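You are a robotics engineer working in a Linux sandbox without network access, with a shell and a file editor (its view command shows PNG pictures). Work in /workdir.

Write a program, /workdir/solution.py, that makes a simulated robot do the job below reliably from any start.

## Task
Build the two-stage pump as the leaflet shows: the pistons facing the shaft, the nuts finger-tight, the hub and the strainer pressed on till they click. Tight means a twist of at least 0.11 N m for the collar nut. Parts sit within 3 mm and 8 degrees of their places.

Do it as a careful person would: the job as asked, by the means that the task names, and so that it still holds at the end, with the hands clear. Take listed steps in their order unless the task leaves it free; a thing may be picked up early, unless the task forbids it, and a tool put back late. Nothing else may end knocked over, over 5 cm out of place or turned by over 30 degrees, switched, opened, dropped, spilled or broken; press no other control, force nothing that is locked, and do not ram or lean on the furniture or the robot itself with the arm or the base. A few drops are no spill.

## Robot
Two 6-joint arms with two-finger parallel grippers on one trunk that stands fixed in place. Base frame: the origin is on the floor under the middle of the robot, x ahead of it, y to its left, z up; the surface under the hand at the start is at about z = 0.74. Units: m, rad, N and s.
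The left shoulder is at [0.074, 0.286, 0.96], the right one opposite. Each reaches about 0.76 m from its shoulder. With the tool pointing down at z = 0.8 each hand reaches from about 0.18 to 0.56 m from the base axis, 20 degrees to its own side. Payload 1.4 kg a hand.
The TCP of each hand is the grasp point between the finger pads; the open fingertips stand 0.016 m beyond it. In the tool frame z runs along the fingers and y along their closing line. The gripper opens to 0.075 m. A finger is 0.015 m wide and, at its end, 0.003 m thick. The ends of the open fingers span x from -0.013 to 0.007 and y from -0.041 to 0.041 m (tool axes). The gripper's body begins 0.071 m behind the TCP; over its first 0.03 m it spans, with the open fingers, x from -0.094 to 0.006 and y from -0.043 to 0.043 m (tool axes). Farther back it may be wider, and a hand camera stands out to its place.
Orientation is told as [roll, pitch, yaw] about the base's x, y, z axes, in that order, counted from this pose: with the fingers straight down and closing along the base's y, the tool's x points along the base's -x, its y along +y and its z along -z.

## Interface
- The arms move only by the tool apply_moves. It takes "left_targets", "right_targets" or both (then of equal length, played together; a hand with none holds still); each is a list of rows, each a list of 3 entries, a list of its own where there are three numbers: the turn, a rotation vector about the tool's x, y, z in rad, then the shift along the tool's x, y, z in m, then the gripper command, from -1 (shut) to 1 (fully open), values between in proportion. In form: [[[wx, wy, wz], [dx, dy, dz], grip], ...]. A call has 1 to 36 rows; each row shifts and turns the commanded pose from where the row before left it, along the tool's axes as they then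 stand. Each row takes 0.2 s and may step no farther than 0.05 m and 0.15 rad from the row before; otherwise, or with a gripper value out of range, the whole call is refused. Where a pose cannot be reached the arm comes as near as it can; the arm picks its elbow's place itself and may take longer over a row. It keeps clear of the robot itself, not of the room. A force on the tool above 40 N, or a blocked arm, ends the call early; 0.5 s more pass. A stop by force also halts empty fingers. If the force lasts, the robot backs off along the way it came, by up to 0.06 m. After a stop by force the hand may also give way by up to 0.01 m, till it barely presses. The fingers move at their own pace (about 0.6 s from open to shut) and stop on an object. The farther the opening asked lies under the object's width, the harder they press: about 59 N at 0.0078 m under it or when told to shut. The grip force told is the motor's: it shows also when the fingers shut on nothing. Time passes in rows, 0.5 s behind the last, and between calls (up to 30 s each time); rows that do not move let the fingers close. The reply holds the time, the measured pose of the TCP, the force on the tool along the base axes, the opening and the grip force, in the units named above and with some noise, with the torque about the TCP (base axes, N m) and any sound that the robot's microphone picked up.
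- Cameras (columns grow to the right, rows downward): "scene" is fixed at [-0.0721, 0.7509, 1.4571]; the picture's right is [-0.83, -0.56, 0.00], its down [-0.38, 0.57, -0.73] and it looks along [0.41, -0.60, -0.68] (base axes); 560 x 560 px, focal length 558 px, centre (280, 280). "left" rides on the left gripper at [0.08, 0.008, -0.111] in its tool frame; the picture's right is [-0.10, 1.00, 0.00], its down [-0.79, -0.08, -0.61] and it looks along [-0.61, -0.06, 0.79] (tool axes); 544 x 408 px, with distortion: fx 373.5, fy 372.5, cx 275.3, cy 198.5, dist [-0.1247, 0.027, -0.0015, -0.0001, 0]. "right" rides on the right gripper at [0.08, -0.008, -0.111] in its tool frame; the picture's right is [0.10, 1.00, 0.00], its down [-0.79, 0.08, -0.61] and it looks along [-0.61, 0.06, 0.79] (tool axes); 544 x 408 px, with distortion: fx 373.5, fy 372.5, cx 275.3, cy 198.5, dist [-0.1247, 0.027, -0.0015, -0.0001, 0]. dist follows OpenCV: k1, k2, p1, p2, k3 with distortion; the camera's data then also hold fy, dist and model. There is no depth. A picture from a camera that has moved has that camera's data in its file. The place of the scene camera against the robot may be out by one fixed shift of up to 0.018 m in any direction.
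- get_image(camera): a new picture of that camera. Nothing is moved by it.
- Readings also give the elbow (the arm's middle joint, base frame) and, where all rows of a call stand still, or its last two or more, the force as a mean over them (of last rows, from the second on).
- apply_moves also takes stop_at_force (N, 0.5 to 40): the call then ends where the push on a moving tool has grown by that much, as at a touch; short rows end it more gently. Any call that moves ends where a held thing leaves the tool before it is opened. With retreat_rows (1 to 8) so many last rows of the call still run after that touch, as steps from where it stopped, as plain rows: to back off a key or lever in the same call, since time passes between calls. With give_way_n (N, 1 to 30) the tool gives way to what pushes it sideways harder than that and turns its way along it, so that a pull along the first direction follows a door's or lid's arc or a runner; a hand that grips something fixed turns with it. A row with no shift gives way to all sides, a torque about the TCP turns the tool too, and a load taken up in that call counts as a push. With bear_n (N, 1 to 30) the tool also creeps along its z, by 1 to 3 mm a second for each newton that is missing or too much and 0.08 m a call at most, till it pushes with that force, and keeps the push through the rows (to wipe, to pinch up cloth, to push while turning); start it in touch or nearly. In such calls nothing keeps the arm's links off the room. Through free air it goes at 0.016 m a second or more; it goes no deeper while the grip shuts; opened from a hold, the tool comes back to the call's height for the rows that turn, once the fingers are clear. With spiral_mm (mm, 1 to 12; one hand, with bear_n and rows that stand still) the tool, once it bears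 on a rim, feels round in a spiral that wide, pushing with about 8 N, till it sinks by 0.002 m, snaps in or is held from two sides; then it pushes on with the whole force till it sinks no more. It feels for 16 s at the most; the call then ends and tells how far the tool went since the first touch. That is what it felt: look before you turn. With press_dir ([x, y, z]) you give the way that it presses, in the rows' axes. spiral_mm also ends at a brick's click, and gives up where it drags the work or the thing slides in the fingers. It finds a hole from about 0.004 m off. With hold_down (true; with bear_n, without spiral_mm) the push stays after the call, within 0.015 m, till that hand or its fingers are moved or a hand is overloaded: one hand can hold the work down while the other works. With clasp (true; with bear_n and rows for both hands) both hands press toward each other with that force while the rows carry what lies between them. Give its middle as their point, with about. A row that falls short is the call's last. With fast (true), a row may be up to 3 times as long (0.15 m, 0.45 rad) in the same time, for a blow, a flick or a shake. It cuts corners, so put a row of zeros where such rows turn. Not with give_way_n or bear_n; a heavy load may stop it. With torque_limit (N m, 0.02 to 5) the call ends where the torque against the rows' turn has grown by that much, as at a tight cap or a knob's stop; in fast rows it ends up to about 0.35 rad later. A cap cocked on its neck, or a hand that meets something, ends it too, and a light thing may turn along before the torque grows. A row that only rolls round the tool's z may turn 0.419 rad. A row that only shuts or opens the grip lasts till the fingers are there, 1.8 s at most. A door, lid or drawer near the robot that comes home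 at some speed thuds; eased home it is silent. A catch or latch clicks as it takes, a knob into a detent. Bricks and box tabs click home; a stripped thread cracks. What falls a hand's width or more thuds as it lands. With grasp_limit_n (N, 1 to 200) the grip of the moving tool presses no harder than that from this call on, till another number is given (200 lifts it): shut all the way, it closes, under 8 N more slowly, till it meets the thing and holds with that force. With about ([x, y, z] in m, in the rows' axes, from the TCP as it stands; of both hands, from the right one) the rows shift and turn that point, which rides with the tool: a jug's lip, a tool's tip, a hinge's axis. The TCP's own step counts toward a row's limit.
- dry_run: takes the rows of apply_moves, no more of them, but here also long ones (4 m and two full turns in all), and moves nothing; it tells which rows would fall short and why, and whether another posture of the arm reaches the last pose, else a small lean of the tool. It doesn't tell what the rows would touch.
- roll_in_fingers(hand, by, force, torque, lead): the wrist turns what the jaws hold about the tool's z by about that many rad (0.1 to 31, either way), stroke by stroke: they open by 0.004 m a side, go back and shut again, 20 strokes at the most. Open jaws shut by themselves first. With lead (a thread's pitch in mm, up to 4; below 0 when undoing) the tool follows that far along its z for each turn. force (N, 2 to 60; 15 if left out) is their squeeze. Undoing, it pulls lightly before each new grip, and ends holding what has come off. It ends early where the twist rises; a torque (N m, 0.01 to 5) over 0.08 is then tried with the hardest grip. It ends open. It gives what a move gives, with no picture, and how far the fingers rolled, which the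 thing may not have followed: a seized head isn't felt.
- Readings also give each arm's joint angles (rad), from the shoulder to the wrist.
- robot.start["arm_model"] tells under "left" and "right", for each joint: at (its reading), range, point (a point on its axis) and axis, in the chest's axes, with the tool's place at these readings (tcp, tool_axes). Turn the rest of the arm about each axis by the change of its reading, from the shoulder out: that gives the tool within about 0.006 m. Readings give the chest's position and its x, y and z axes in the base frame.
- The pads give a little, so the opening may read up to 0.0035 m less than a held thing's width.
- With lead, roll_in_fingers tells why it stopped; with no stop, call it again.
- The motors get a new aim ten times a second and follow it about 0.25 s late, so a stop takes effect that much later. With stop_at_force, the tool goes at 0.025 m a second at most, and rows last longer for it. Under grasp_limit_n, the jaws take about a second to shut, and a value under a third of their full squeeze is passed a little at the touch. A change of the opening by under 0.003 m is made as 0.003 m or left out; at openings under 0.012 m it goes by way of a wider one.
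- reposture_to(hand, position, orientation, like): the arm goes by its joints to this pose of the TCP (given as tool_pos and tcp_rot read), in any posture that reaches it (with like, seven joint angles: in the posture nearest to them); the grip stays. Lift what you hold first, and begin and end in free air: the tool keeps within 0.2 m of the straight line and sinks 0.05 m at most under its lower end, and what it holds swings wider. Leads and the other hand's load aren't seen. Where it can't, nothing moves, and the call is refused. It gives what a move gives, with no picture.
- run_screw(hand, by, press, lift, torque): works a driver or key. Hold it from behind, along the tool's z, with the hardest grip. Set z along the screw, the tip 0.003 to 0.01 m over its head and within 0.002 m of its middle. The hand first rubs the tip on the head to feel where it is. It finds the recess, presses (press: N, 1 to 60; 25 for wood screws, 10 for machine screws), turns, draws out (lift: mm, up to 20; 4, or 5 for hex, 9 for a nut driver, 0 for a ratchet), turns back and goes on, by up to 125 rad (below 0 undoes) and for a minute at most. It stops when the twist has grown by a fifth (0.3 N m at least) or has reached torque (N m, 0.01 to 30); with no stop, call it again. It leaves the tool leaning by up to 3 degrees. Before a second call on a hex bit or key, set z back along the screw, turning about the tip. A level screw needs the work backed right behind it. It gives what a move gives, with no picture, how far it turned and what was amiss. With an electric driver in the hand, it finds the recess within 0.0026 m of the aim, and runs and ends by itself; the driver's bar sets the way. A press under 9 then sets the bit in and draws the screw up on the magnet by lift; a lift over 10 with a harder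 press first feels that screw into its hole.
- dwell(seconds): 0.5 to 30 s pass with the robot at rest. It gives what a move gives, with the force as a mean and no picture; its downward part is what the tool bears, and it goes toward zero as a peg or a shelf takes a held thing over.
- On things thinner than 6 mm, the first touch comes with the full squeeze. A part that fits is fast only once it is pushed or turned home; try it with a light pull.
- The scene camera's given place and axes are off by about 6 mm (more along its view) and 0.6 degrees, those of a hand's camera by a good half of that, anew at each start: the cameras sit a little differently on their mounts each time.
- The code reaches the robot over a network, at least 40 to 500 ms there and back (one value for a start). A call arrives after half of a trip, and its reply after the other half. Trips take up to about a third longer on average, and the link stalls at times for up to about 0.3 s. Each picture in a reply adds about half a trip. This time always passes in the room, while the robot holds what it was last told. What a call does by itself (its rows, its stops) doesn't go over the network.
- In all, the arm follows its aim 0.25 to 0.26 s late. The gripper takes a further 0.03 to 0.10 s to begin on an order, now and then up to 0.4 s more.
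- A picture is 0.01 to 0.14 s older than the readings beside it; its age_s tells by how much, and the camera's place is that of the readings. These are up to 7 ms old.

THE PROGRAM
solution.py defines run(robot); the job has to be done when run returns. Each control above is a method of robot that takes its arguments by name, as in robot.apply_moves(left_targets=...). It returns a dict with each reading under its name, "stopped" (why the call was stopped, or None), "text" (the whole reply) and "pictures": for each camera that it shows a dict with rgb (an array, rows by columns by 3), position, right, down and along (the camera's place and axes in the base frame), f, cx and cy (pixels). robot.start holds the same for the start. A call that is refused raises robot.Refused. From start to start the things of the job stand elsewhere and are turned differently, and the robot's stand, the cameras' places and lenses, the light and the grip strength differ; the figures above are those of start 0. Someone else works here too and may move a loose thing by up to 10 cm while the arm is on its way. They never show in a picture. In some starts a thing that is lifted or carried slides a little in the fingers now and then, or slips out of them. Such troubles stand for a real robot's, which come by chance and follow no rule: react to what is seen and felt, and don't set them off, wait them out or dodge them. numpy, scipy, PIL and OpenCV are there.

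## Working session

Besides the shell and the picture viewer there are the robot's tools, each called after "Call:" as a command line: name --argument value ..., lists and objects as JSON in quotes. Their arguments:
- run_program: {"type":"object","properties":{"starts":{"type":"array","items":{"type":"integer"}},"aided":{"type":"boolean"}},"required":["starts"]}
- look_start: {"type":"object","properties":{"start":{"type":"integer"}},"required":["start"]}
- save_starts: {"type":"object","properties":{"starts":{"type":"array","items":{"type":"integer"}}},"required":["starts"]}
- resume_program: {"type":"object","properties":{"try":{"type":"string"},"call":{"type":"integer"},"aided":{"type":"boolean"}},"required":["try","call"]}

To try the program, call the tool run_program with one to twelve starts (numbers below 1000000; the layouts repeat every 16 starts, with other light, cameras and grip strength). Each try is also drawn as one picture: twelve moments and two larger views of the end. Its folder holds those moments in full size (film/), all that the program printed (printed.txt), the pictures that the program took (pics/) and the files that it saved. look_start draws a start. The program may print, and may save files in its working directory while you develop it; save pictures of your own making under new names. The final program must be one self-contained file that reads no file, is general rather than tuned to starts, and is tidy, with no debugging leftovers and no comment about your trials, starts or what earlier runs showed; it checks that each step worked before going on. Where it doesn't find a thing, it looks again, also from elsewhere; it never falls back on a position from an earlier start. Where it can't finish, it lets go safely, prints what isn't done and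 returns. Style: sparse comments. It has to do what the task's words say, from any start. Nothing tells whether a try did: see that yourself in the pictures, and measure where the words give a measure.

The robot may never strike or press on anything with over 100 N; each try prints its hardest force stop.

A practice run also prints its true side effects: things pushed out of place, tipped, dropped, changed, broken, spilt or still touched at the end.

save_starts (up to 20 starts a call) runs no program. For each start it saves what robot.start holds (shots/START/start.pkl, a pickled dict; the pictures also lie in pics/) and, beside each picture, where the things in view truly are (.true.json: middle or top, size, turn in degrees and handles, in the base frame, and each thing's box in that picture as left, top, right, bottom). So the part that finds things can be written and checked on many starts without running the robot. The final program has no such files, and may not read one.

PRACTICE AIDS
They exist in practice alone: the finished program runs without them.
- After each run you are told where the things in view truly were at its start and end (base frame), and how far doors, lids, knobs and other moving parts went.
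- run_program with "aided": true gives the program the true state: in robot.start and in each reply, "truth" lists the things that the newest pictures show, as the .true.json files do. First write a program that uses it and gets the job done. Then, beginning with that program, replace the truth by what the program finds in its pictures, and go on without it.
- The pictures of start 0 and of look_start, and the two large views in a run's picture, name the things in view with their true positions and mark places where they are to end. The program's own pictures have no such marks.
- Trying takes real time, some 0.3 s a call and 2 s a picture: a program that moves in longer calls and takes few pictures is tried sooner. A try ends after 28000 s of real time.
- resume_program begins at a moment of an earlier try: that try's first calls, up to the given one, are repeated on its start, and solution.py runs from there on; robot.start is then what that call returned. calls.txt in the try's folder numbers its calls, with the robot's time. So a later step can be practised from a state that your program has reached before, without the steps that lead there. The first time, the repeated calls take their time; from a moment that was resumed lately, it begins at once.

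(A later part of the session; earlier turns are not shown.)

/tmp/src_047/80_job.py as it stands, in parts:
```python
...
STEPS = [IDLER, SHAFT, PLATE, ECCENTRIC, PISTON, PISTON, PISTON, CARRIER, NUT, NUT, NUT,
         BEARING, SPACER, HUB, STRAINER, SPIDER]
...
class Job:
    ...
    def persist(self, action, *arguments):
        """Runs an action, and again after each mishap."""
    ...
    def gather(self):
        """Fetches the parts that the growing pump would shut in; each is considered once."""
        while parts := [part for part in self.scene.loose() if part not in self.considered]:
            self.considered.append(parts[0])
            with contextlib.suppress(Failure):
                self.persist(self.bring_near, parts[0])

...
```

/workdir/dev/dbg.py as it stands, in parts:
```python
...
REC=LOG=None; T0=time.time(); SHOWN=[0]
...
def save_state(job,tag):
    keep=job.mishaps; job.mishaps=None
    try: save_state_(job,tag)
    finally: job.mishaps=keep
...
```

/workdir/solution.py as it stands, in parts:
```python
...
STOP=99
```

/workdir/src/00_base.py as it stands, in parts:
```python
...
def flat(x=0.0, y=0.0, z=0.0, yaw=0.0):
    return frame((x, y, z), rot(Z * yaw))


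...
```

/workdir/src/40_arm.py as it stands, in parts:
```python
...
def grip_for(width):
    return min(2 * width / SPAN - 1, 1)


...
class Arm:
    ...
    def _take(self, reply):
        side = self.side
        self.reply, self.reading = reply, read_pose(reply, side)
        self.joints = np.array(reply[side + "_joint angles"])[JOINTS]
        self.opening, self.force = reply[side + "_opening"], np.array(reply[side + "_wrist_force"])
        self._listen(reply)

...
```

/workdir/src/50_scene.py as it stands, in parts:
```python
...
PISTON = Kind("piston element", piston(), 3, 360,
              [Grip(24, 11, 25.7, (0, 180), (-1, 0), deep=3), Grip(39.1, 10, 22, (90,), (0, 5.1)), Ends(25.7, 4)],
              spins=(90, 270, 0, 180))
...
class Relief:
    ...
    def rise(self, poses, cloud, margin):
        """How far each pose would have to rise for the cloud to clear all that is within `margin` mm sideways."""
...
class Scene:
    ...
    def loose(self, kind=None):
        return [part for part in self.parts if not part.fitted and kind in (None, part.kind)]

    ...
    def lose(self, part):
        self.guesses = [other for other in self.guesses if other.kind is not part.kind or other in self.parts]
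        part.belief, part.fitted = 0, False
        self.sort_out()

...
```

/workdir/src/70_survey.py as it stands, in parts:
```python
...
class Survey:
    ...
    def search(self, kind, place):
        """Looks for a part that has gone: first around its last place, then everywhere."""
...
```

```bash
cd /workdir; cat src/40_arm.py; sed -n '/STATE 6/,$p' runs/047_start90/log.txt | cut -c1-170 | head -50
```

```text
# ---------------------------------------------------------------- an arm with its gripper and camera

SPAN = 0.075
MARGIN, HEADROOM = 10, 8 * MM
TIP = 0.0155
STIFFNESS, RIGIDITY, LEVER = 2000.0, 10000.0, 0.24
FINGERS = {side: Shape(finger(side)) for side in (1, -1)}
FINGER_SKINS = {side: np.vstack([shape.skin(5), shape.points[shape.points[:, 2] > 0]]) + Z * MM
                for side, shape in FINGERS.items()}
BODY_SKIN = Shape([Prism(box(-94, 7, -46, 46), -101, -69), Prism(box(-78, 7, -30, 30), -70, -55),
                   Prism(circle(33, (-43, 0)), -220, -100), Prism(box(58, 104, -26, 26), -140, -95),
                   Prism(box(-20, 70, -20, 20), -150, -112)], step=8, cell=2).skin(8)
MOTOR_SKIN = carry(frame(rotation=rot(-Y * 90 * DEG)), Shape([Prism(circle(32), 36, 94)], step=8, cell=2).skin(8))


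def hand_cloud(opening):
    return np.vstack([BODY_SKIN] + [skin + Y * side * opening / 2 for side, skin in FINGER_SKINS.items()])


def grip_for(width):
    return min(2 * width / SPAN - 1, 1)


def between(start, goal, step=0.03, angle=0.12):
    """Poses along the straight way to the goal."""
    gap = gaps(goal[None], start[None])[0]
    count = int(max(norm(gap[:3]) / step, norm(gap[3:]) / angle)) + 1
    return [turned(shifted(start, gap[:3] * k / count), gap[3:] * k / count) for k in range(1, count + 1)]


class Arm:
    def __init__(self, robot, side, scene):
        self.robot, self.side, self.scene, self.chain = robot, side, scene, Chain(robot.start, side)
        self.failures = []
        self._take(robot.start)
        self.command, self.grip, self.offset = self.reading, 1.0, np.eye(4)
        self.mount, self.told_mounts = None, []
        self.load, self.hold, self.width, self.passing, self.squeeze = None, None, 0.0, 0.0, 200

    def _take(self, reply):
        side = self.side
        self.reply, self.reading = reply, read_pose(reply, side)
        self.joints = np.array(reply[side + "_joint angles"])[JOINTS]
        self.opening, self.force = reply[side + "_opening"], np.array(reply[side + "_wrist_force"])
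        self._listen(reply)

    def _listen(self, reply):
        for sound in re.findall("snap|click|pop", str(reply.get("heard", ""))):
            self.scene.clicked = sound != "pop"

    @property
    def pose(self):
        return self.offset @ self.chain.true(self.reading, self.joints)

    @property
    def aim(self):
        return self.offset @ self.chain.true(self.command, self.joints)

    def cloud(self):
        """Points on the hand and on what it holds, in the tool frame."""
        held = [carry(self.hold, self.load.kind.cloud)] if self.load else []
        return np.vstack([hand_cloud(self.opening)] + held)

    def move(self, aims, grips=None, joints=None, **options):
        """Plays a row for each aim (a true pose); tells whether all of them ran without a stop."""
        aims = inv(self.offset) @ np.array(aims)
        if joints is None:
            joints, room = self.chain.solve(aims, self.joints)
            if room.min() < -0.12:
                joints, room = self.chain.solve(aims)
            if room.min() < -0.12:
                self.fall_short(aims[-1])
        commands = np.linalg.inv(self.chain.warp(joints)) @ aims @ inv(self.chain.tool)
        rows, last, pace = [], self.command, 3 if options.get("fast") else 1
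        for command, grip in zip(commands, grips or [self.grip] * len(commands)):
            for pose in between(last, command, 0.048 * pace, 0.145 * pace):
                step = untwist(inv(last) @ pose)
                rows.append((pose, [step[3:].round(6).tolist(), step[:3].round(6).tolist(), float(grip)]))
                last = pose
        for first in range(0, len(rows), 36):
            poses, targets = zip(*rows[first:first + 36])
            self._take(self.robot.apply_moves(**{self.side + "_targets": list(targets)}, **options))
            self._follow([self.command, *poses], options)
            self.grip = targets[-1][2]
            dbg_lead(self)  #dbg
            if "out of reach" in self.reply["text"]:
                self.command = self.reading
                self.fall_short(aims[-1])
            if self.reply["stopped"]:
                return False
        return True

    def fall_short(self, goal):
        self.failures.append(goal)
        raise Trouble(f"the {self.side} arm can't reach there")

    def _follow(self, path, options):
        """Reckons where a call has left the commanded pose."""
        self.command, stopped = path[-1], self.reply["stopped"] or ""
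        if "measured one" in stopped:
            self.command = self.reading
            return
        if stopped:
            path = np.array([pose for start, end in zip(path, path[1:]) for pose in [start, *between(start, end, MM, 0.01)]])
            self.command = path[norm(gaps(path, self.reading[None]) * [1, 1, 1, 0.1, 0.1, 0.1]).argmin()]
        gap = self.reading[:3, 3] - self.command[:3, 3]
        if "press_dir" in options:
            way = self.command[:3, :3] @ options["press_dir"]
            bent = gap + LEVER * (self.command[:3, 2] - self.reading[:3, 2])
            lead = way * max(self.force[2] - 2, 0) / STIFFNESS
            self.command = shifted(self.command, lead + (bent if "spiral_mm" in options else way * (gap @ way)))
        elif stopped and norm(gap) > 5 * MM:
            self.command = self.reading

    def shift(self, vector, step=0.02, **options):
        return self.move(between(self.aim, shifted(self.aim, vector), step), **options)

    def rise(self, height):
        """Goes straight up, as far as the arm reaches."""
        aims = np.array(between(self.aim, shifted(self.aim, Z * height), 0.01))
        able = np.cumprod(self.chain.solve(inv(self.offset) @ aims, self.joints)[1] > -0.09).astype(bool)
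        if able.any():
            self.move(aims[able][::-2][::-1])

    def gap(self, goal):
        return gaps(goal[None], self.pose[None])[0]

    def nudge(self, goal, gain=1.0, **options):
        """Moves the command by what the readings say is still missing to the goal."""
        gap = self.gap(goal) * gain
        if self.force[2] > 7 and "stop_at_force" not in options:
            gap[2] = max(gap[2], 0)
        return self.move(between(self.aim, turned(shifted(self.aim, gap[:3]), gap[3:]), 0.008, 0.08), **options)

    def settle(self, goal, within=0.6 * MM, tries=5):
        """Works against the joints' friction till the readings put the tool at the goal."""
        for attempt in range(tries):
            gap = self.gap(goal)
            if norm(gap[:3] * [1, 1, 0.4]) < within and norm(gap[3:]) < 15 * within:
                break
            self.nudge(goal, 0.9 if attempt < 2 else 0.6)

    def sink(self, goal, within=0.7 * MM):
        """Goes down to the goal, ready to stop at a touch; tells how far above it the tool has stayed."""
        stops = 0
        for attempt, gain in enumerate((1, 1, 0.7, 0.7, 0.5, 0.5, 0.5)):
            if stops > 1 or norm(self.gap(goal)[:3] * [1, 1, 0.7]) < within * (1 + 0.6 * max(attempt - 2, 0)):
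                break
            stops += not self.nudge(goal, gain, stop_at_force=7)
        return -self.gap(goal)[2]

    def press(self, force, depth=0.0, aims=None, **options):
        """Lets the tool creep straight down, for about that depth or through those aims, to bear with that force."""
        aims = aims or [self.aim] * min(int(max(depth, 0) / 0.003) + 4, 36)
        return self.move(aims, bear_n=force, press_dir=(self.aim[:3, :3].T @ -Z).round(5).tolist(), **options)

    def relax(self):
        self.move([shifted(self.pose, Z * max(self.force[2], 0) / RIGIDITY)])

    def tug(self):
        """Pulls lightly upward and gives in again; tells whether what the hand holds is fast."""
        self.relax()
        low = self.pose[2, 3]
        for step in (5.5, 3, 3, 3, 3):
            self.shift(Z * step * MM)
            note("  tug", (self.pose[2, 3] - low) * 1e3, self.force, self.opening * 1e3)  #dbg
            if self.pose[2, 3] - low > 3.5 * MM:
                return False
            if self.force[2] < -6.5:
                break
        self.shift(Z * self.force[2] / STIFFNESS)
        return True

    def open(self, width, **options):
        self.move([self.aim], [grip_for(width)], **options)

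    def shut(self, force=200):
        self.open(0, **({} if force == self.squeeze else {"grasp_limit_n": force}))
        self.squeeze = force

    def take(self, part, hold, grasp):
        self.load, self.hold = part, hold
        self.width, self.passing = min(self.opening, grasp.width), min(grasp.opening, self.opening + 8 * MM)

    @property
    def holding(self):
        return self.opening > max(self.width - 6 * MM, self.width / 2)

    def check_load(self):
        if self.load and not self.holding:
            raise Trouble(f"the {self.load.kind.name} has slipped out")

    def adjust(self, view, fit, keep=True):
        """Takes a fit of fixed things, made about the tool, as a correction of where the tool is."""
        seen = inv(fit.move) @ view.tool
        if keep:
            self.chain.learn(view.joints, view.reading, seen, fit.info)
        modelled = self.chain.true(view.reading, view.joints)
        gap = np.linalg.solve(fit.info + np.diag(sizes(1.2, 0.2) ** -2), fit.info @ gaps(seen[None], modelled[None])[0])
        self.offset = turned(shifted(modelled, gap[:3]), gap[3:]) @ inv(modelled)
        self.place(view)

    def look(self):
        reply = self.robot.get_image(camera=self.side)
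        self._listen(reply)
        view = View(reply["pictures"][self.side])
        view.arm, view.joints, view.opening = self, self.joints, self.opening
        self.told_mounts = self.told_mounts[-4:] + [untwist(inv(self.reading) @ view.told)]
        told_mount = twist(np.median(self.told_mounts, 0))
        view.reading = view.told @ inv(told_mount)
        self.mount = told_mount if self.mount is None else self.mount
        self.place(view)
        return view

    def place(self, view):
        """Gives a view the camera pose that the present calibration implies, and masks the fingers in it."""
        view.pose = self.mount
        mask = np.zeros(view.rgb.shape[:2], np.uint8)
        for side, shape in FINGERS.items():
            for wedge in shape.pieces:
                pixels = view.pixels(wedge.corners() * MM + Y * side * view.opening / 2)
                cv2.fillConvexPoly(mask, cv2.convexHull(np.round(pixels).astype(np.int32)), 1)
        view.blocked = cv2.dilate(mask, np.ones((5, 5), np.uint8)) > 0
        view.tool = self.offset @ self.chain.true(view.reading, view.joints)
        view.pose = view.tool @ self.mount

    def find_mount(self, views):
        """Finds how the camera really sits from the edges of the fingers."""
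        sights = []
        for view in views:
            view.pose = self.mount
            view.blocked = np.zeros_like(view.blocked)
            sights += [(view, shape, frame(Y * side * view.opening / 2), ()) for side, shape in FINGERS.items()]
        starts = [np.r_[0, 0, depth, 0, 0, 0] for depth in (0, 0.006, -0.006, 0.012, -0.012)]
        fit = best_fit(sights, self.mount, sizes((2, 2, 6), 0.2), (22, 12, 8, 5, 3, 2), starts)
        self.mount = inv(fit.move) @ self.mount
        for view in views:
            self.place(view)
        return fit.quality

    def route(self, goal, relief, cloud):
        """Poses and joint angles of a way to the goal: straight up, over everything, straight down.
        Also tells how many of them lead up. None if there is no such way."""
        chain, start = self.chain, self.chain.true(self.command, self.joints)
        (last,), (room,) = chain.solve(goal)
        (first,), (cramped,) = chain.solve(start, self.joints)
        ways = [(tuck, *berth) for berth in ((16, 0.022), (13, 0.015), (MARGIN, HEADROOM)) for tuck in (0, 0.3, 0.6, 1)]
        for tuck, margin, headroom in ways if room > -0.05 else ():
            shares = np.linspace(0, 1, int(np.abs(last - first).max() / 0.09 + 14 * tuck) + 3)[:, None]
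            joints = first + (last - first) * shares
            joints[:, 1:5] += tuck * np.sin(math.pi * shares) * ([0.25, 1.45, 1.2, 1.57] - joints[:, 1:5])
            readings = chain.nominal(joints)[0]
            poses = chain.warp(joints) @ readings @ chain.tool
            poses[0], poses[-1] = start, goal
            beside, above, _ = trunk_gaps(readings)
            rise = np.max([relief.rise(poses, cloud, margin), relief.rise(chain.wrists(poses, joints), MOTOR_SKIN, margin),
                           np.where(beside < 0.012, -above, -1).max(1)], 0)
            heights = poses[:, 2, 3].copy()
            lowest = np.r_[heights[0], np.full(len(heights) - 2, heights[[0, -1]].min()), heights[-1]]
            heights = np.maximum(maximum_filter1d(heights + rise + headroom, 3), lowest if self.load else heights)
            for k in range(len(heights)):
                heights = np.maximum(heights, heights[k] - 0.025 * np.abs(np.arange(len(heights)) - k))
            poses[:, 2, 3] = heights
            up, down = between(start, poses[0], 0.02), between(poses[-1], goal, 0.02)
            poses = np.array(up + list(poses) + [poses[-1]] + down)
            joints = np.vstack([[first] * len(up), joints, [last] * (len(down) + 1)])
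            joints, room = chain.solve(poses, joints)
            if room.min() > max(min(cramped - 0.01, -0.07), -0.3):
                return poses, joints, len(up) + 1
        return None

    def draw_in(self):
        """Gives an arm near its limits more room, by a small move that meets nothing; tells whether it did."""
        start, inward = self.aim, unit((self.chain.shoulder - self.aim[:3, 3]) * [1, 1, 0])
        ends = [turned(shifted(start, inward * back + Z * up), np.cross(Z, inward) * lean)
                for back in (0, 0.02, 0.045, -0.03) for up in (0, 0.02, 0.045) for lean in (0, 0.2, 0.4, -0.25)]
        ways = [np.array([start, *between(start, end, 0.006, 0.05), shifted(end, Z * 0.06)]) for end in ends]
        joints, rooms = zip(*(self.chain.solve(inv(self.offset) @ way, self.joints) for way in ways))
        if not self.scene.parts or rooms[0].min() > 0.05:
            return False
        worth = np.array([np.minimum(room[-2:], 0.3).sum() - 0.01 * len(room) for room in rooms])
        relief, cloud = self.scene.relief([self.load]), self.cloud()
        for k in np.argsort(-worth)[:(worth > worth[0]).sum()]:
            rises = np.array([relief.rise(ways[k], cloud, margin) for margin in (1.5, 6)])
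            if rooms[k][:-1].min() > min(rooms[k][0], 0) - 0.03 and (rises < np.maximum(rises[:, :1], -7 * MM) + MM).all():
                note("  draw in", gaps(ends[k][None], start[None])[0] * 1e3, rooms[0], rooms[k][-2:])  #dbg
                return self.move(ways[k][1:-1], joints=joints[k][1:-1])
        return False

    def travel(self, goal, relief, opening=None):
        """Goes to the goal; the fingers take a new opening once they are clear of everything."""
        self.offset, cloud, grip = np.eye(4), self.cloud(), self.grip
        if opening is not None:
            cloud, grip = np.vstack([cloud, hand_cloud(min(opening, SPAN))]), grip_for(opening)
        for attempt in range(4):
            if (way := self.route(goal, relief, cloud)) or attempt > 2 or not self.draw_in():
                break
        poses, joints, rising = way or self.fall_short(goal)
        grips = [self.grip] * rising + [grip] * (len(poses) - rising)
        if self.move(poses, grips, joints) and norm(self.gap(goal)[:3]) > 0.012:
            self.move([self.aim] * 3)
        if self.reply["stopped"] or norm(self.gap(goal)[:3]) > 0.025:
            self.command = self.reading
            self.check_load()
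            raise Trouble(f"the {self.side} arm didn't arrive")
        self.command = self.command @ twist(untwist(inv(self.command) @ self.reading) * 0.3)
 358 STATE 6 real 815 s sim 578 rss 223 max 223
 358 piston element right 2.8 False tool [0.000 -0.000] [0.436 -0.191 0.753] 24
 361   seen piston element [-0.5 -0.8 0.0 0.0 -0.0 -1604.7]
 361 piston element right 2.79 False tool [0.000 0.000] [0.427 -0.195 0.753] 24
 363   seen piston element collar nut [-0.7 2.7 0.0 0.0 0.0 11.1]
 365   part 0.629 0.535 220 [-0.1 0.2 -1.0 0.0 0.0 -3.7]
 368   closed 23.8 24 0 [-0.7 0.4 -0.3 -1.2 3.2 0.1] [1.8 1.0 3.3]
 370   held 0.559 153 [-0.9 0.2 1.2 0.1 -9.3 -13.3] slid 0.577 wide 0.585 [-1.2 0.1 1.8 0.5 -16.1 -14.9]
 372   held 0.555 152 [-0.2 0.0 0.3 -0.1 -4.1 2.1] slid 0.555 wide 0.557 [-0.2 0.0 0.5 -0.1 -7.3 2.9]
 374   down 1.9
 377 piston element left 0.572 True tool [13.9 -0.0] [0.322 -0.061 0.753] 24
 380   seen piston element shaft bearing [-2.0 -4.1 0.0 -0.0 -0.0 18.3]
 382   part 0.684 0.653 240 [-0.5 -0.2 0.0 -0.0 -0.0 4.4]
 386   closed 23.8 24 0 [-0.6 -0.4 -0.5 1.7 -0.3 4.6] [0.5 0.1 2.6]
 388   held 0.614 164 [-1.4 0.0 0.5 0.3 -8.5 5.3] slid 0.629 wide 0.641 [-1.9 0.1 1.0 0.2 -16.5 5.3]
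 389 TROUBLE the piston element has slipped out 
 390 SEARCH piston element [0.449 0.025 0.893]
 390 views 5 0 0
 392   pump 0.569 872 [-0.5 -0.3 1.0 4.2 -10.7 4.6] [0.5 0.6 0.8 2.9 3.6 2.4]
 394   pump 0.595 782 [-0.3 -1.2 0.5 2.1 -2.6 -0.1] [0.4 0.4 0.5 2.5 3.0 2.3]
 394 views 1 0 0
 396 TROUBLE no way is found to take the piston element 
 396 piston element left 10.2 False tool [36.8 1.1] [0.378 -0.007 0.752] 39.1
 398   pump 0.5 517 [-1.0 0.2 -0.6 4.0 -8.2 0.4] [0.4 0.3 0.3 2.2 2.5 2.6]
 398   seen piston element piston element [2.2 -0.1 -1.3 -21.0 -189.8 27.6]
 398 views 1 0 0
 400   pump 0.575 485 [0.8 -0.5 -1.2 6.1 5.7 1.9] [0.9 1.1 0.9 6.1 4.7 3.6]
 400 TROUBLE no way is found to take the piston element 
 400 views 2 0 0
 402   pump 0.594 199 [-0.5 -0.3 -1.2 -2.4 -6.8 1.2] [1.8 1.5 2.2 7.2 7.7 4.9]
 405   pump 0.483 370 [1.0 -1.4 0.6 5.6 3.8 5.3] [1.1 1.4 1.1 8.9 5.5 4.2]
 405 TROUBLE no way is found to take the piston element 
 405 piston element right 14.7 False tool [26.9 -2.9] [0.381 -0.006 0.753] 39.1
 407   pump 0.484 485 [-0.2 0.7 0.8 4.2 -6.1 0.8] [0.4 0.3 0.4 2.2 3.2 2.7]
 407   seen piston element [1.1 -0.1 -1.3 -37.0 -59.2 20.0]
 407 views 1 0 0
 409   pump 0.613 603 [-2.4 0.6 0.9 2.3 -5.6 4.8] [0.8 0.8 1.0 3.5 5.7 3.2]
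 409 TROUBLE no way is found to take the piston element 
 409 views 1 0 0
 411   pump 0.529 471 [0.7 -0.3 -0.3 7.1 -5.2 2.7] [1.3 0.8 1.1 4.0 6.7 4.3]
 411 TROUBLE no way is found to take the piston element 
 411 piston element left 10.7 False tool [41.2 -2.5] [0.381 -0.007 0.754] 39.1
 414   pump 0.508 529 [-0.3 0.3 -0.5 2.2 -6.2 1.9] [0.5 0.4 0.3 2.1 2.4 2.9]
 414   seen piston element piston element coupling hub bronze spacer [1.6 0.0 -1.0 -45.4 8.8 21.4]
 414 views 1 0 0
 417   pump 0.594 813 [-0.2 -0.2 -0.0 1.7 -5.8 -0.9] [0.5 0.6 0.7 2.5 3.5 2.3]
 417 TROUBLE no way is found to take the piston element 
 417 piston element left 11.8 False tool [41.2 -1.6] [0.381 -0.006 0.754] 39.1
 420   pump 0.498 518 [0.4 0.4 -0.4 1.6 -5.2 3.2] [0.5 0.4 0.3 2.2 2.5 3.0]
 420   seen piston element piston element bronze spacer [1.6 -0.3 -0.4 -19.9 28.8 2.8]
```

```bash
cd /workdir; sed -n '386,392p' runs/047_start90/calls.txt | cut -c1-220; cat > dev/drv_lost.py <<'E'
def dbg_build(self):
    REC.n=389
    for arm in self.arms:
        arm._take(REC.start); arm.command=arm.reading; arm.grip=grip_for(arm.opening) if arm.opening>0.01 else -1.0
    part=self.scene.loose(PISTON)[0]
    arm=self.arms[0]
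    part.pose=flat(0.449,0.025,0.88)
    self.scene.lose(part); arm.rise(0.05); self.survey.search(part.kind,part.middle)
    for kind in STEPS[self.done:STOP]:
        self.gather()
        self.persist(self.step,kind); save_state(self,str(self.done))
Job.build=dbg_build
E
./mk dbg drv_lost -r 047_start90:6 -s 8
```

```text
386 627.6 s apply_moves
387 628.4 s apply_moves
388 628.5 s get_image
389 631.2 s apply_moves
390 632.4 s apply_moves
391 638.8 s apply_moves
392 638.9 s get_image
047_start90 [' 358 STATE 6 real 815 s sim 578 rss 223 max 223\n']
2984 lines
```

Call:
resume_program --try "047_start90" --call 389

```text
start 90: the program ran to its end; ended at 816 s after 104 calls; force stops 0; side effects: none; picture: runs/049_start90/film.png
truly, at the start (base frame, m): drive shaft middle [0.631, 0.097, 0.79], turned -40.0 degrees; idler gear middle [0.477, 0.145, 0.771], turned -172.0 degrees; port plate middle [0.364, 0.5, 0.749], turned -141.0 degrees; eccentric bearing middle [0.481, -0.111, 0.747], turned 178.0 degrees; piston element middle [0.431, -0.191, 0.753], turned 67.0 degrees; piston element middle [0.324, -0.004, 0.753], turned -73.0 degrees; piston element middle [0.315, -0.263, 0.753], turned 85.0 degrees; bearing carrier middle [0.342, 0.123, 0.749], turned -177.0 degrees; shaft bearing middle [0.308, -0.165, 0.745], turned -176.0 degrees; bronze spacer middle [0.538, -0.344, 0.745], turned 44.0 degrees; drive spider middle [0.571, -0.243, 0.745], turned 46.0 degrees; collar nut middle [0.645, -0.157, 0.748], turned 23.0 degrees; collar nut middle [0.637, -0.003, 0.748], turned -157.0 degrees; collar nut middle [0.525, -0.185, 0.748], turned 151.0 degrees; coupling hub middle [0.607, -0.076, 0.752], turned -52.0 degrees; suction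 strainer middle [0.501, 0.442, 0.766], turned -132.0 degrees
truly, at the end (base frame, m): drive shaft middle [0.5, 0.05, 0.811], turned -51.0 degrees; idler gear middle [0.5, 0.02, 0.781], turned 179.0 degrees; port plate middle [0.501, 0.05, 0.793], turned -90.0 degrees; eccentric bearing middle [0.502, 0.048, 0.809], turned 180.0 degrees; piston element middle [0.501, 0.092, 0.805], turned 90.0 degrees; piston element middle [0.537, 0.029, 0.805], turned -31.0 degrees; piston element middle [0.464, 0.029, 0.805], turned -150.0 degrees; bearing carrier middle [0.511, 0.044, 0.828], turned 150.0 degrees; shaft bearing middle [0.308, -0.165, 0.745], turned -176.0 degrees; bronze spacer middle [0.538, -0.344, 0.745], turned 44.0 degrees; drive spider middle [0.571, -0.243, 0.745], turned 46.0 degrees; collar nut middle [0.645, -0.157, 0.748], turned 23.0 degrees; collar nut middle [0.637, -0.003, 0.748], turned -157.0 degrees; collar nut middle [0.525, -0.185, 0.748], turned 151.0 degrees; coupling hub middle [0.607, -0.076, 0.752], turned -52.0 degrees
The pump is built.
```

```bash
cd /workdir; cut -c1-170 runs/049_start90/log.txt | grep -v '  pump' | head -70
```

```text
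 390 SEARCH piston element [0.444 0.025 0.893]
 390 views 4 0 0
 394 piston element left 18.4 False tool [4.0 -0.9] [0.381 -0.007 0.753] 25.7
 396   seen piston element [0.1 -0.6 -1.3 3.9 12.6 -3.3]
 398   part 0.651 0.569 180 [0.005 0.012 0.019 0.045 -0.149 0.087]
 403   closed 25.9 25.7 0 [-0.4 0.2 -1.0 1.7 -0.7 3.1] [0.200 -0.400 -0.500]
 405   held 0.607 119 [0.7 -0.1 -0.1 0.6 -1.2 -4.0] slid 0.613 wide 0.625 [0.8 -0.1 -0.3 27.6 -4.2 6.2]
 407   held 0.581 118 [-0.0 0.0 0.1 -0.0 -8.6 -2.1] slid 0.58 wide 0.624 [0.5 -0.0 -0.6 0.8 40.7 -4.9]
 409   down 0.0987
 412 piston element right 10.2 False tool [41.2 0.9] [0.319 -0.060 0.752] 39.1
 415   seen piston element [0.4 2.5 0.3 9.3 17.6 17.0]
 417   part 0.552 0.496 221 [-0.021 -0.019 0.017 0.176 -0.587 0.645]
 423   closed 38.2 39.1 0 [0.3 -0.5 -0.4 -2.2 3.0 1.1] [0.000 0.400 0.400]
 425   held 0.586 179 [0.7 0.1 -0.1 0.1 0.3 -8.1] slid 0.586 wide 0.616 [-1.2 0.2 -2.7 -2.2 143.6 -6.9]
 427   held 0.417 178 [-0.0 0.2 0.4 -0.6 10.0 14.7] slid 0.418 wide 0.424 [0.0 0.2 0.9 -1.8 18.0 17.4]
 429   down 9.59
 432 piston element left 0.829 True tool [7.0 -0.0] [0.320 -0.058 0.753] 24
 436   seen piston element shaft bearing [0.8 -1.8 0.0 -0.0 0.0 11.5]
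 438   part 0.656 0.618 223 [0.048 0.681 -0.941 -0.000 0.000 0.708]
 444   closed 23.8 24 0 [0.491 -0.203 -1.167 -0.404 -1.361 0.250] [1.4 -2.1 1.3]
 446   held 0.593 161 [1.0 0.1 1.1 0.6 -10.4 3.0] slid 0.593 wide 0.598 [0.9 0.1 1.3 0.6 -19.1 -2.0]
 448   held 0.597 161 [-0.0 -0.0 0.2 -0.1 -6.3 -6.8] slid 0.599 wide 0.58 [0.5 -0.0 -0.2 0.8 31.8 -3.9]
 448   align [-0.6 0.2 3.2 7.8 -3.4 10.8]
 453   held 0.601 160 [-0.1 -0.0 0.1 -0.2 -5.3 -2.8] slid 0.601 wide 0.574 [0.5 -0.0 -0.3 0.5 39.5 0.2]
 453   align [0.8 0.4 -0.5 3.9 -1.0 0.9]
 458   press -0.968 [-0.3 0.3 1.4 -8.1 -4.9 1.4] [0.9 -0.9 4.2] 
 459   home -0.991 [1.7 -1.0 9.0] 
 464   fitted piston element 0.636 176 [-0.3 -0.2 0.1 4.2 4.3 -4.3] [0.2 46.7 52.9 -0.1 6.6 1566.4]
 464 STATE 7 real 549 s sim 773 rss 228 max 228
 464 bearing carrier left 0.836 True tool [13.9 -0.0] [0.321 0.110 0.750] 43
 466   seen bearing carrier [1.6 -0.0 0.0 0.0 0.0 0.0]
 466   part 0.663 0.642 717 [-1.1 -1.0 1.8 -0.0 -0.0 -2.6]
 468   part 0.626 0.587 678 [-0.371 0.057 -0.305 0.000 -0.000 -0.731]
 472   closed 43.1 43 0 [-0.2 -0.2 -0.7 -3.6 3.6 1.9] [0.200 0.600 1.100]
 474   held 0.602 589 [0.7 0.1 0.2 -0.3 0.9 1.9] slid 0.602 wide 0.602 [0.7 0.1 0.2 -0.5 0.8 1.8]
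 476   held 0.57 591 [0.0 0.0 -0.1 1.5 3.0 -4.9] slid 0.571 wide 0.571 [0.0 0.0 -0.1 2.2 3.2 -4.3]
 476   align [2.0 -1.0 3.3 -8.9 -6.0 3.1]
 481   held 0.595 563 [-0.1 -0.0 0.1 1.4 -2.8 1.6] slid 0.595 wide 0.595 [-0.1 -0.0 0.1 2.0 -3.0 2.0]
 481   align [0.4 -0.5 0.8 2.4 6.4 -2.8]
 486   press -0.0369 [-0.3 -0.0 0.6 0.4 3.0 -1.8] [0.2 -0.6 5.9] 
 487   home -0.203 [1.4 -1.6 8.3] 
 492   fitted bearing carrier 0.635 533 [-0.1 -0.0 0.1 -0.7 6.3 1.6] [0.1 -0.1 78.8 -7.0 3.1 2096.0]
 492 STATE 8 real 596 s sim 810 rss 228 max 228
```

View /workdir/runs/049_start90/film.png

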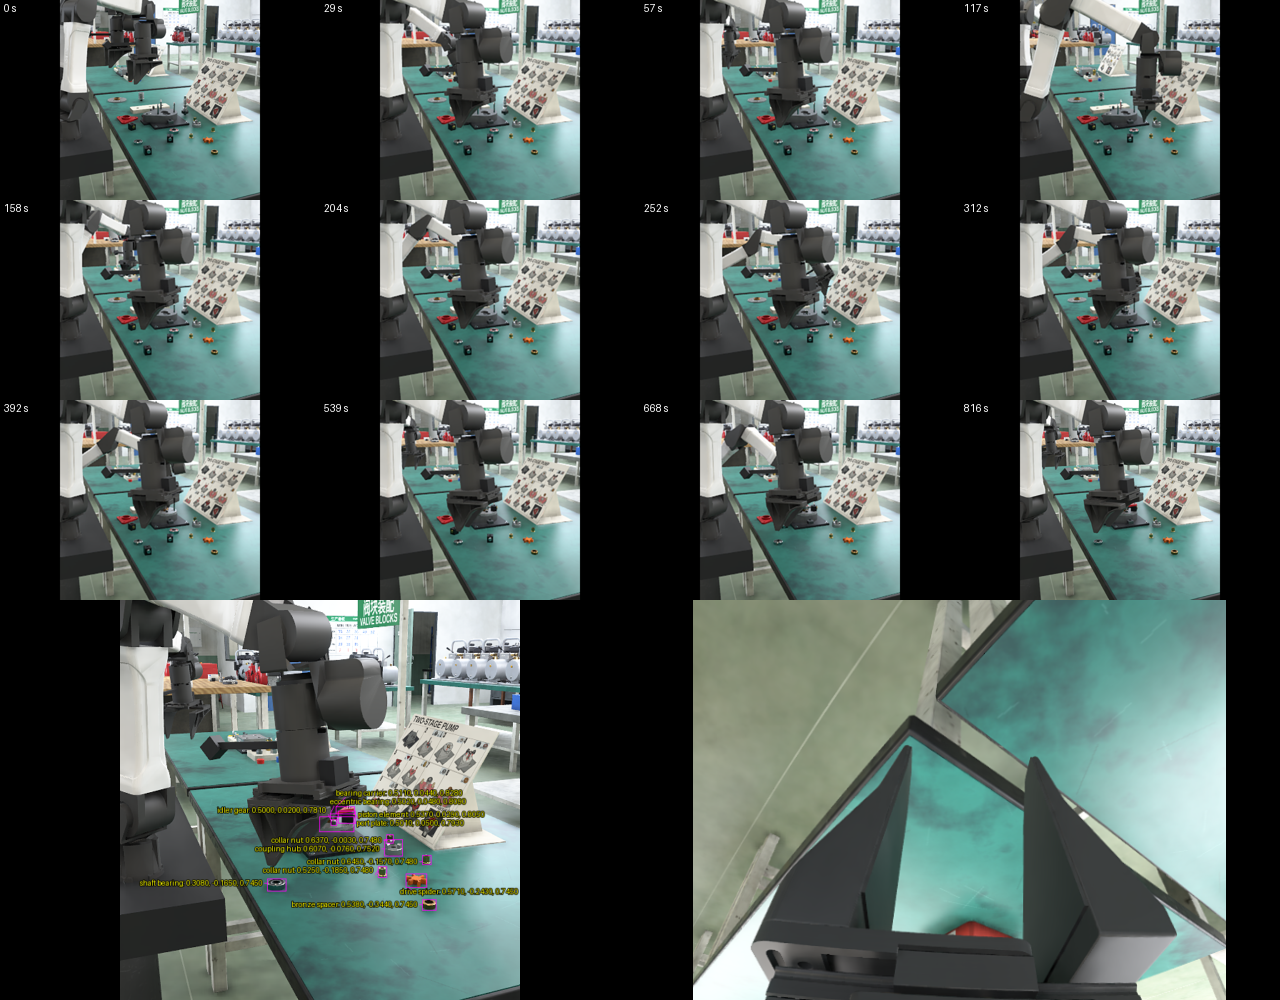

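```bash
cd /workdir; cp -r src /tmp/src_049; cat dev/t66.py | head -40; head -20 /tmp/real_new2.txt | cut -c1-220
```

```text
from t63 import *
for n in map(int,sys.argv[1:]):
    j=Job(Fake(n)); a,sc=setup(n); j.arms,j.scene=a,sc; j.planner=Planner(a,sc); t=time.time(); out=[]
    for k in KINDS:
        for _ in range(k.count-len(sc.loose(k))): sc.guesses.append(Part(k,flat(.3,-.55+.05*len(sc.guesses)%.2,TABLE))); sc.sort_out()
    play(j,out); print(n,', '.join(out),flush=True)
0 ele 3.1l0, nut 7.0r0/27>0.4l7, spi 8.8l38w6>1.5l14
1 ele 3.0l-12
2 ele 3.6r33, nut 2.9r25, spi 2.5r29
3 EARLY piston element 6.7r-26/-7w39>, gea 4.2l29
4 ele 2.9r25, str 4.8r0/20>0.1l7
5 ele 2.4r0>0.2r0, ele 3.5r-12>0.5r14
6 ele 3.8r0>1.6l25, ele 3.1r0>0.7l14, nut 3.7r33, str 9.1l40>0.1l7, spi 3.4r33
7 EARLY collar nut 9.2r24/-20w14>, sha 3.1r25, pla 3.2l29, car 2.9l29, spi 9.3l38w6>2.1r20
8 EARLY eccentric bearing 7.1l-12/-33D[-37. 139.]w0>, EARLY eccentric bearing 3.9l25>, EARLY collar nut 9.8l26w14>, car 6.2l0/-33D[-125.  -72.]w0>0.4l14, nut 2.6r0>0.5l7, bea 3.4r20>0.4l14, spa 3.1r0>0.7l14, spi 5.5l40
9 ele 2.4r0>0.1l0, nut 6.1r26w14>0.4l7, str 9.4r39/10>0.1l7
10 sha 6.3l33>0.9l14, ele 3.0r0>0.8l14, nut 3.2r33, nut 3.3r33, nut 8.3r0/27w14>0.7l14, hub 2.7r29, spi 3.3r29
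11 sha 9.6r40>0.3r7, spi 5.6r-24>1.5r14
12 gea 7.7r-12/-27>0.4r14, sha 18.4l4~90>8.9r34>0.9r20, bea 4.6r14w13>0.9r20, ele 4.1r29, ele 3.6r0>1.2l14
13 ele 3.1l-12, spa 4.3r33
14 ele 3.4r29
15 gea 4.7l40, sha 18.9r4~98>9.3l34>0.4r14, ele 3.1r0>0.9r14, nut 6.3r-14w14>0.8r14
```

```bash
cd /workdir/dev; (timeout 550 python t66.py 0 1 2 3 4 5 6 7 > /tmp/a.txt 2>&1 &  timeout 550 python t66.py 8 9 10 11 12 13 14 15 > /tmp/b.txt 2>&1; wait); cat /tmp/a.txt /tmp/b.txt > /tmp/real_new3.txt; diff /tmp/real_new2.txt /tmp/real_new3.txt | cut -c1-260
```

```text
13c13
< 12 gea 7.7r-12/-27>0.4r14, sha 18.4l4~90>8.9r34>0.9r20, bea 4.6r14w13>0.9r20, ele 4.1r29, ele 3.6r0>1.2l14
---
> 12 gea 7.7r-12/-27>0.4r14, sha 14.2r26/-20>0.9r20, bea 4.6r14w13>0.9r20, ele 4.1r29, ele 3.6r0>1.2l14
```

```bash
cd /workdir; ./mk dbg; tail -3 solution.py
```

```text
2970 lines
Job.build=dbg_build
RESUME=None
STOP=99
```

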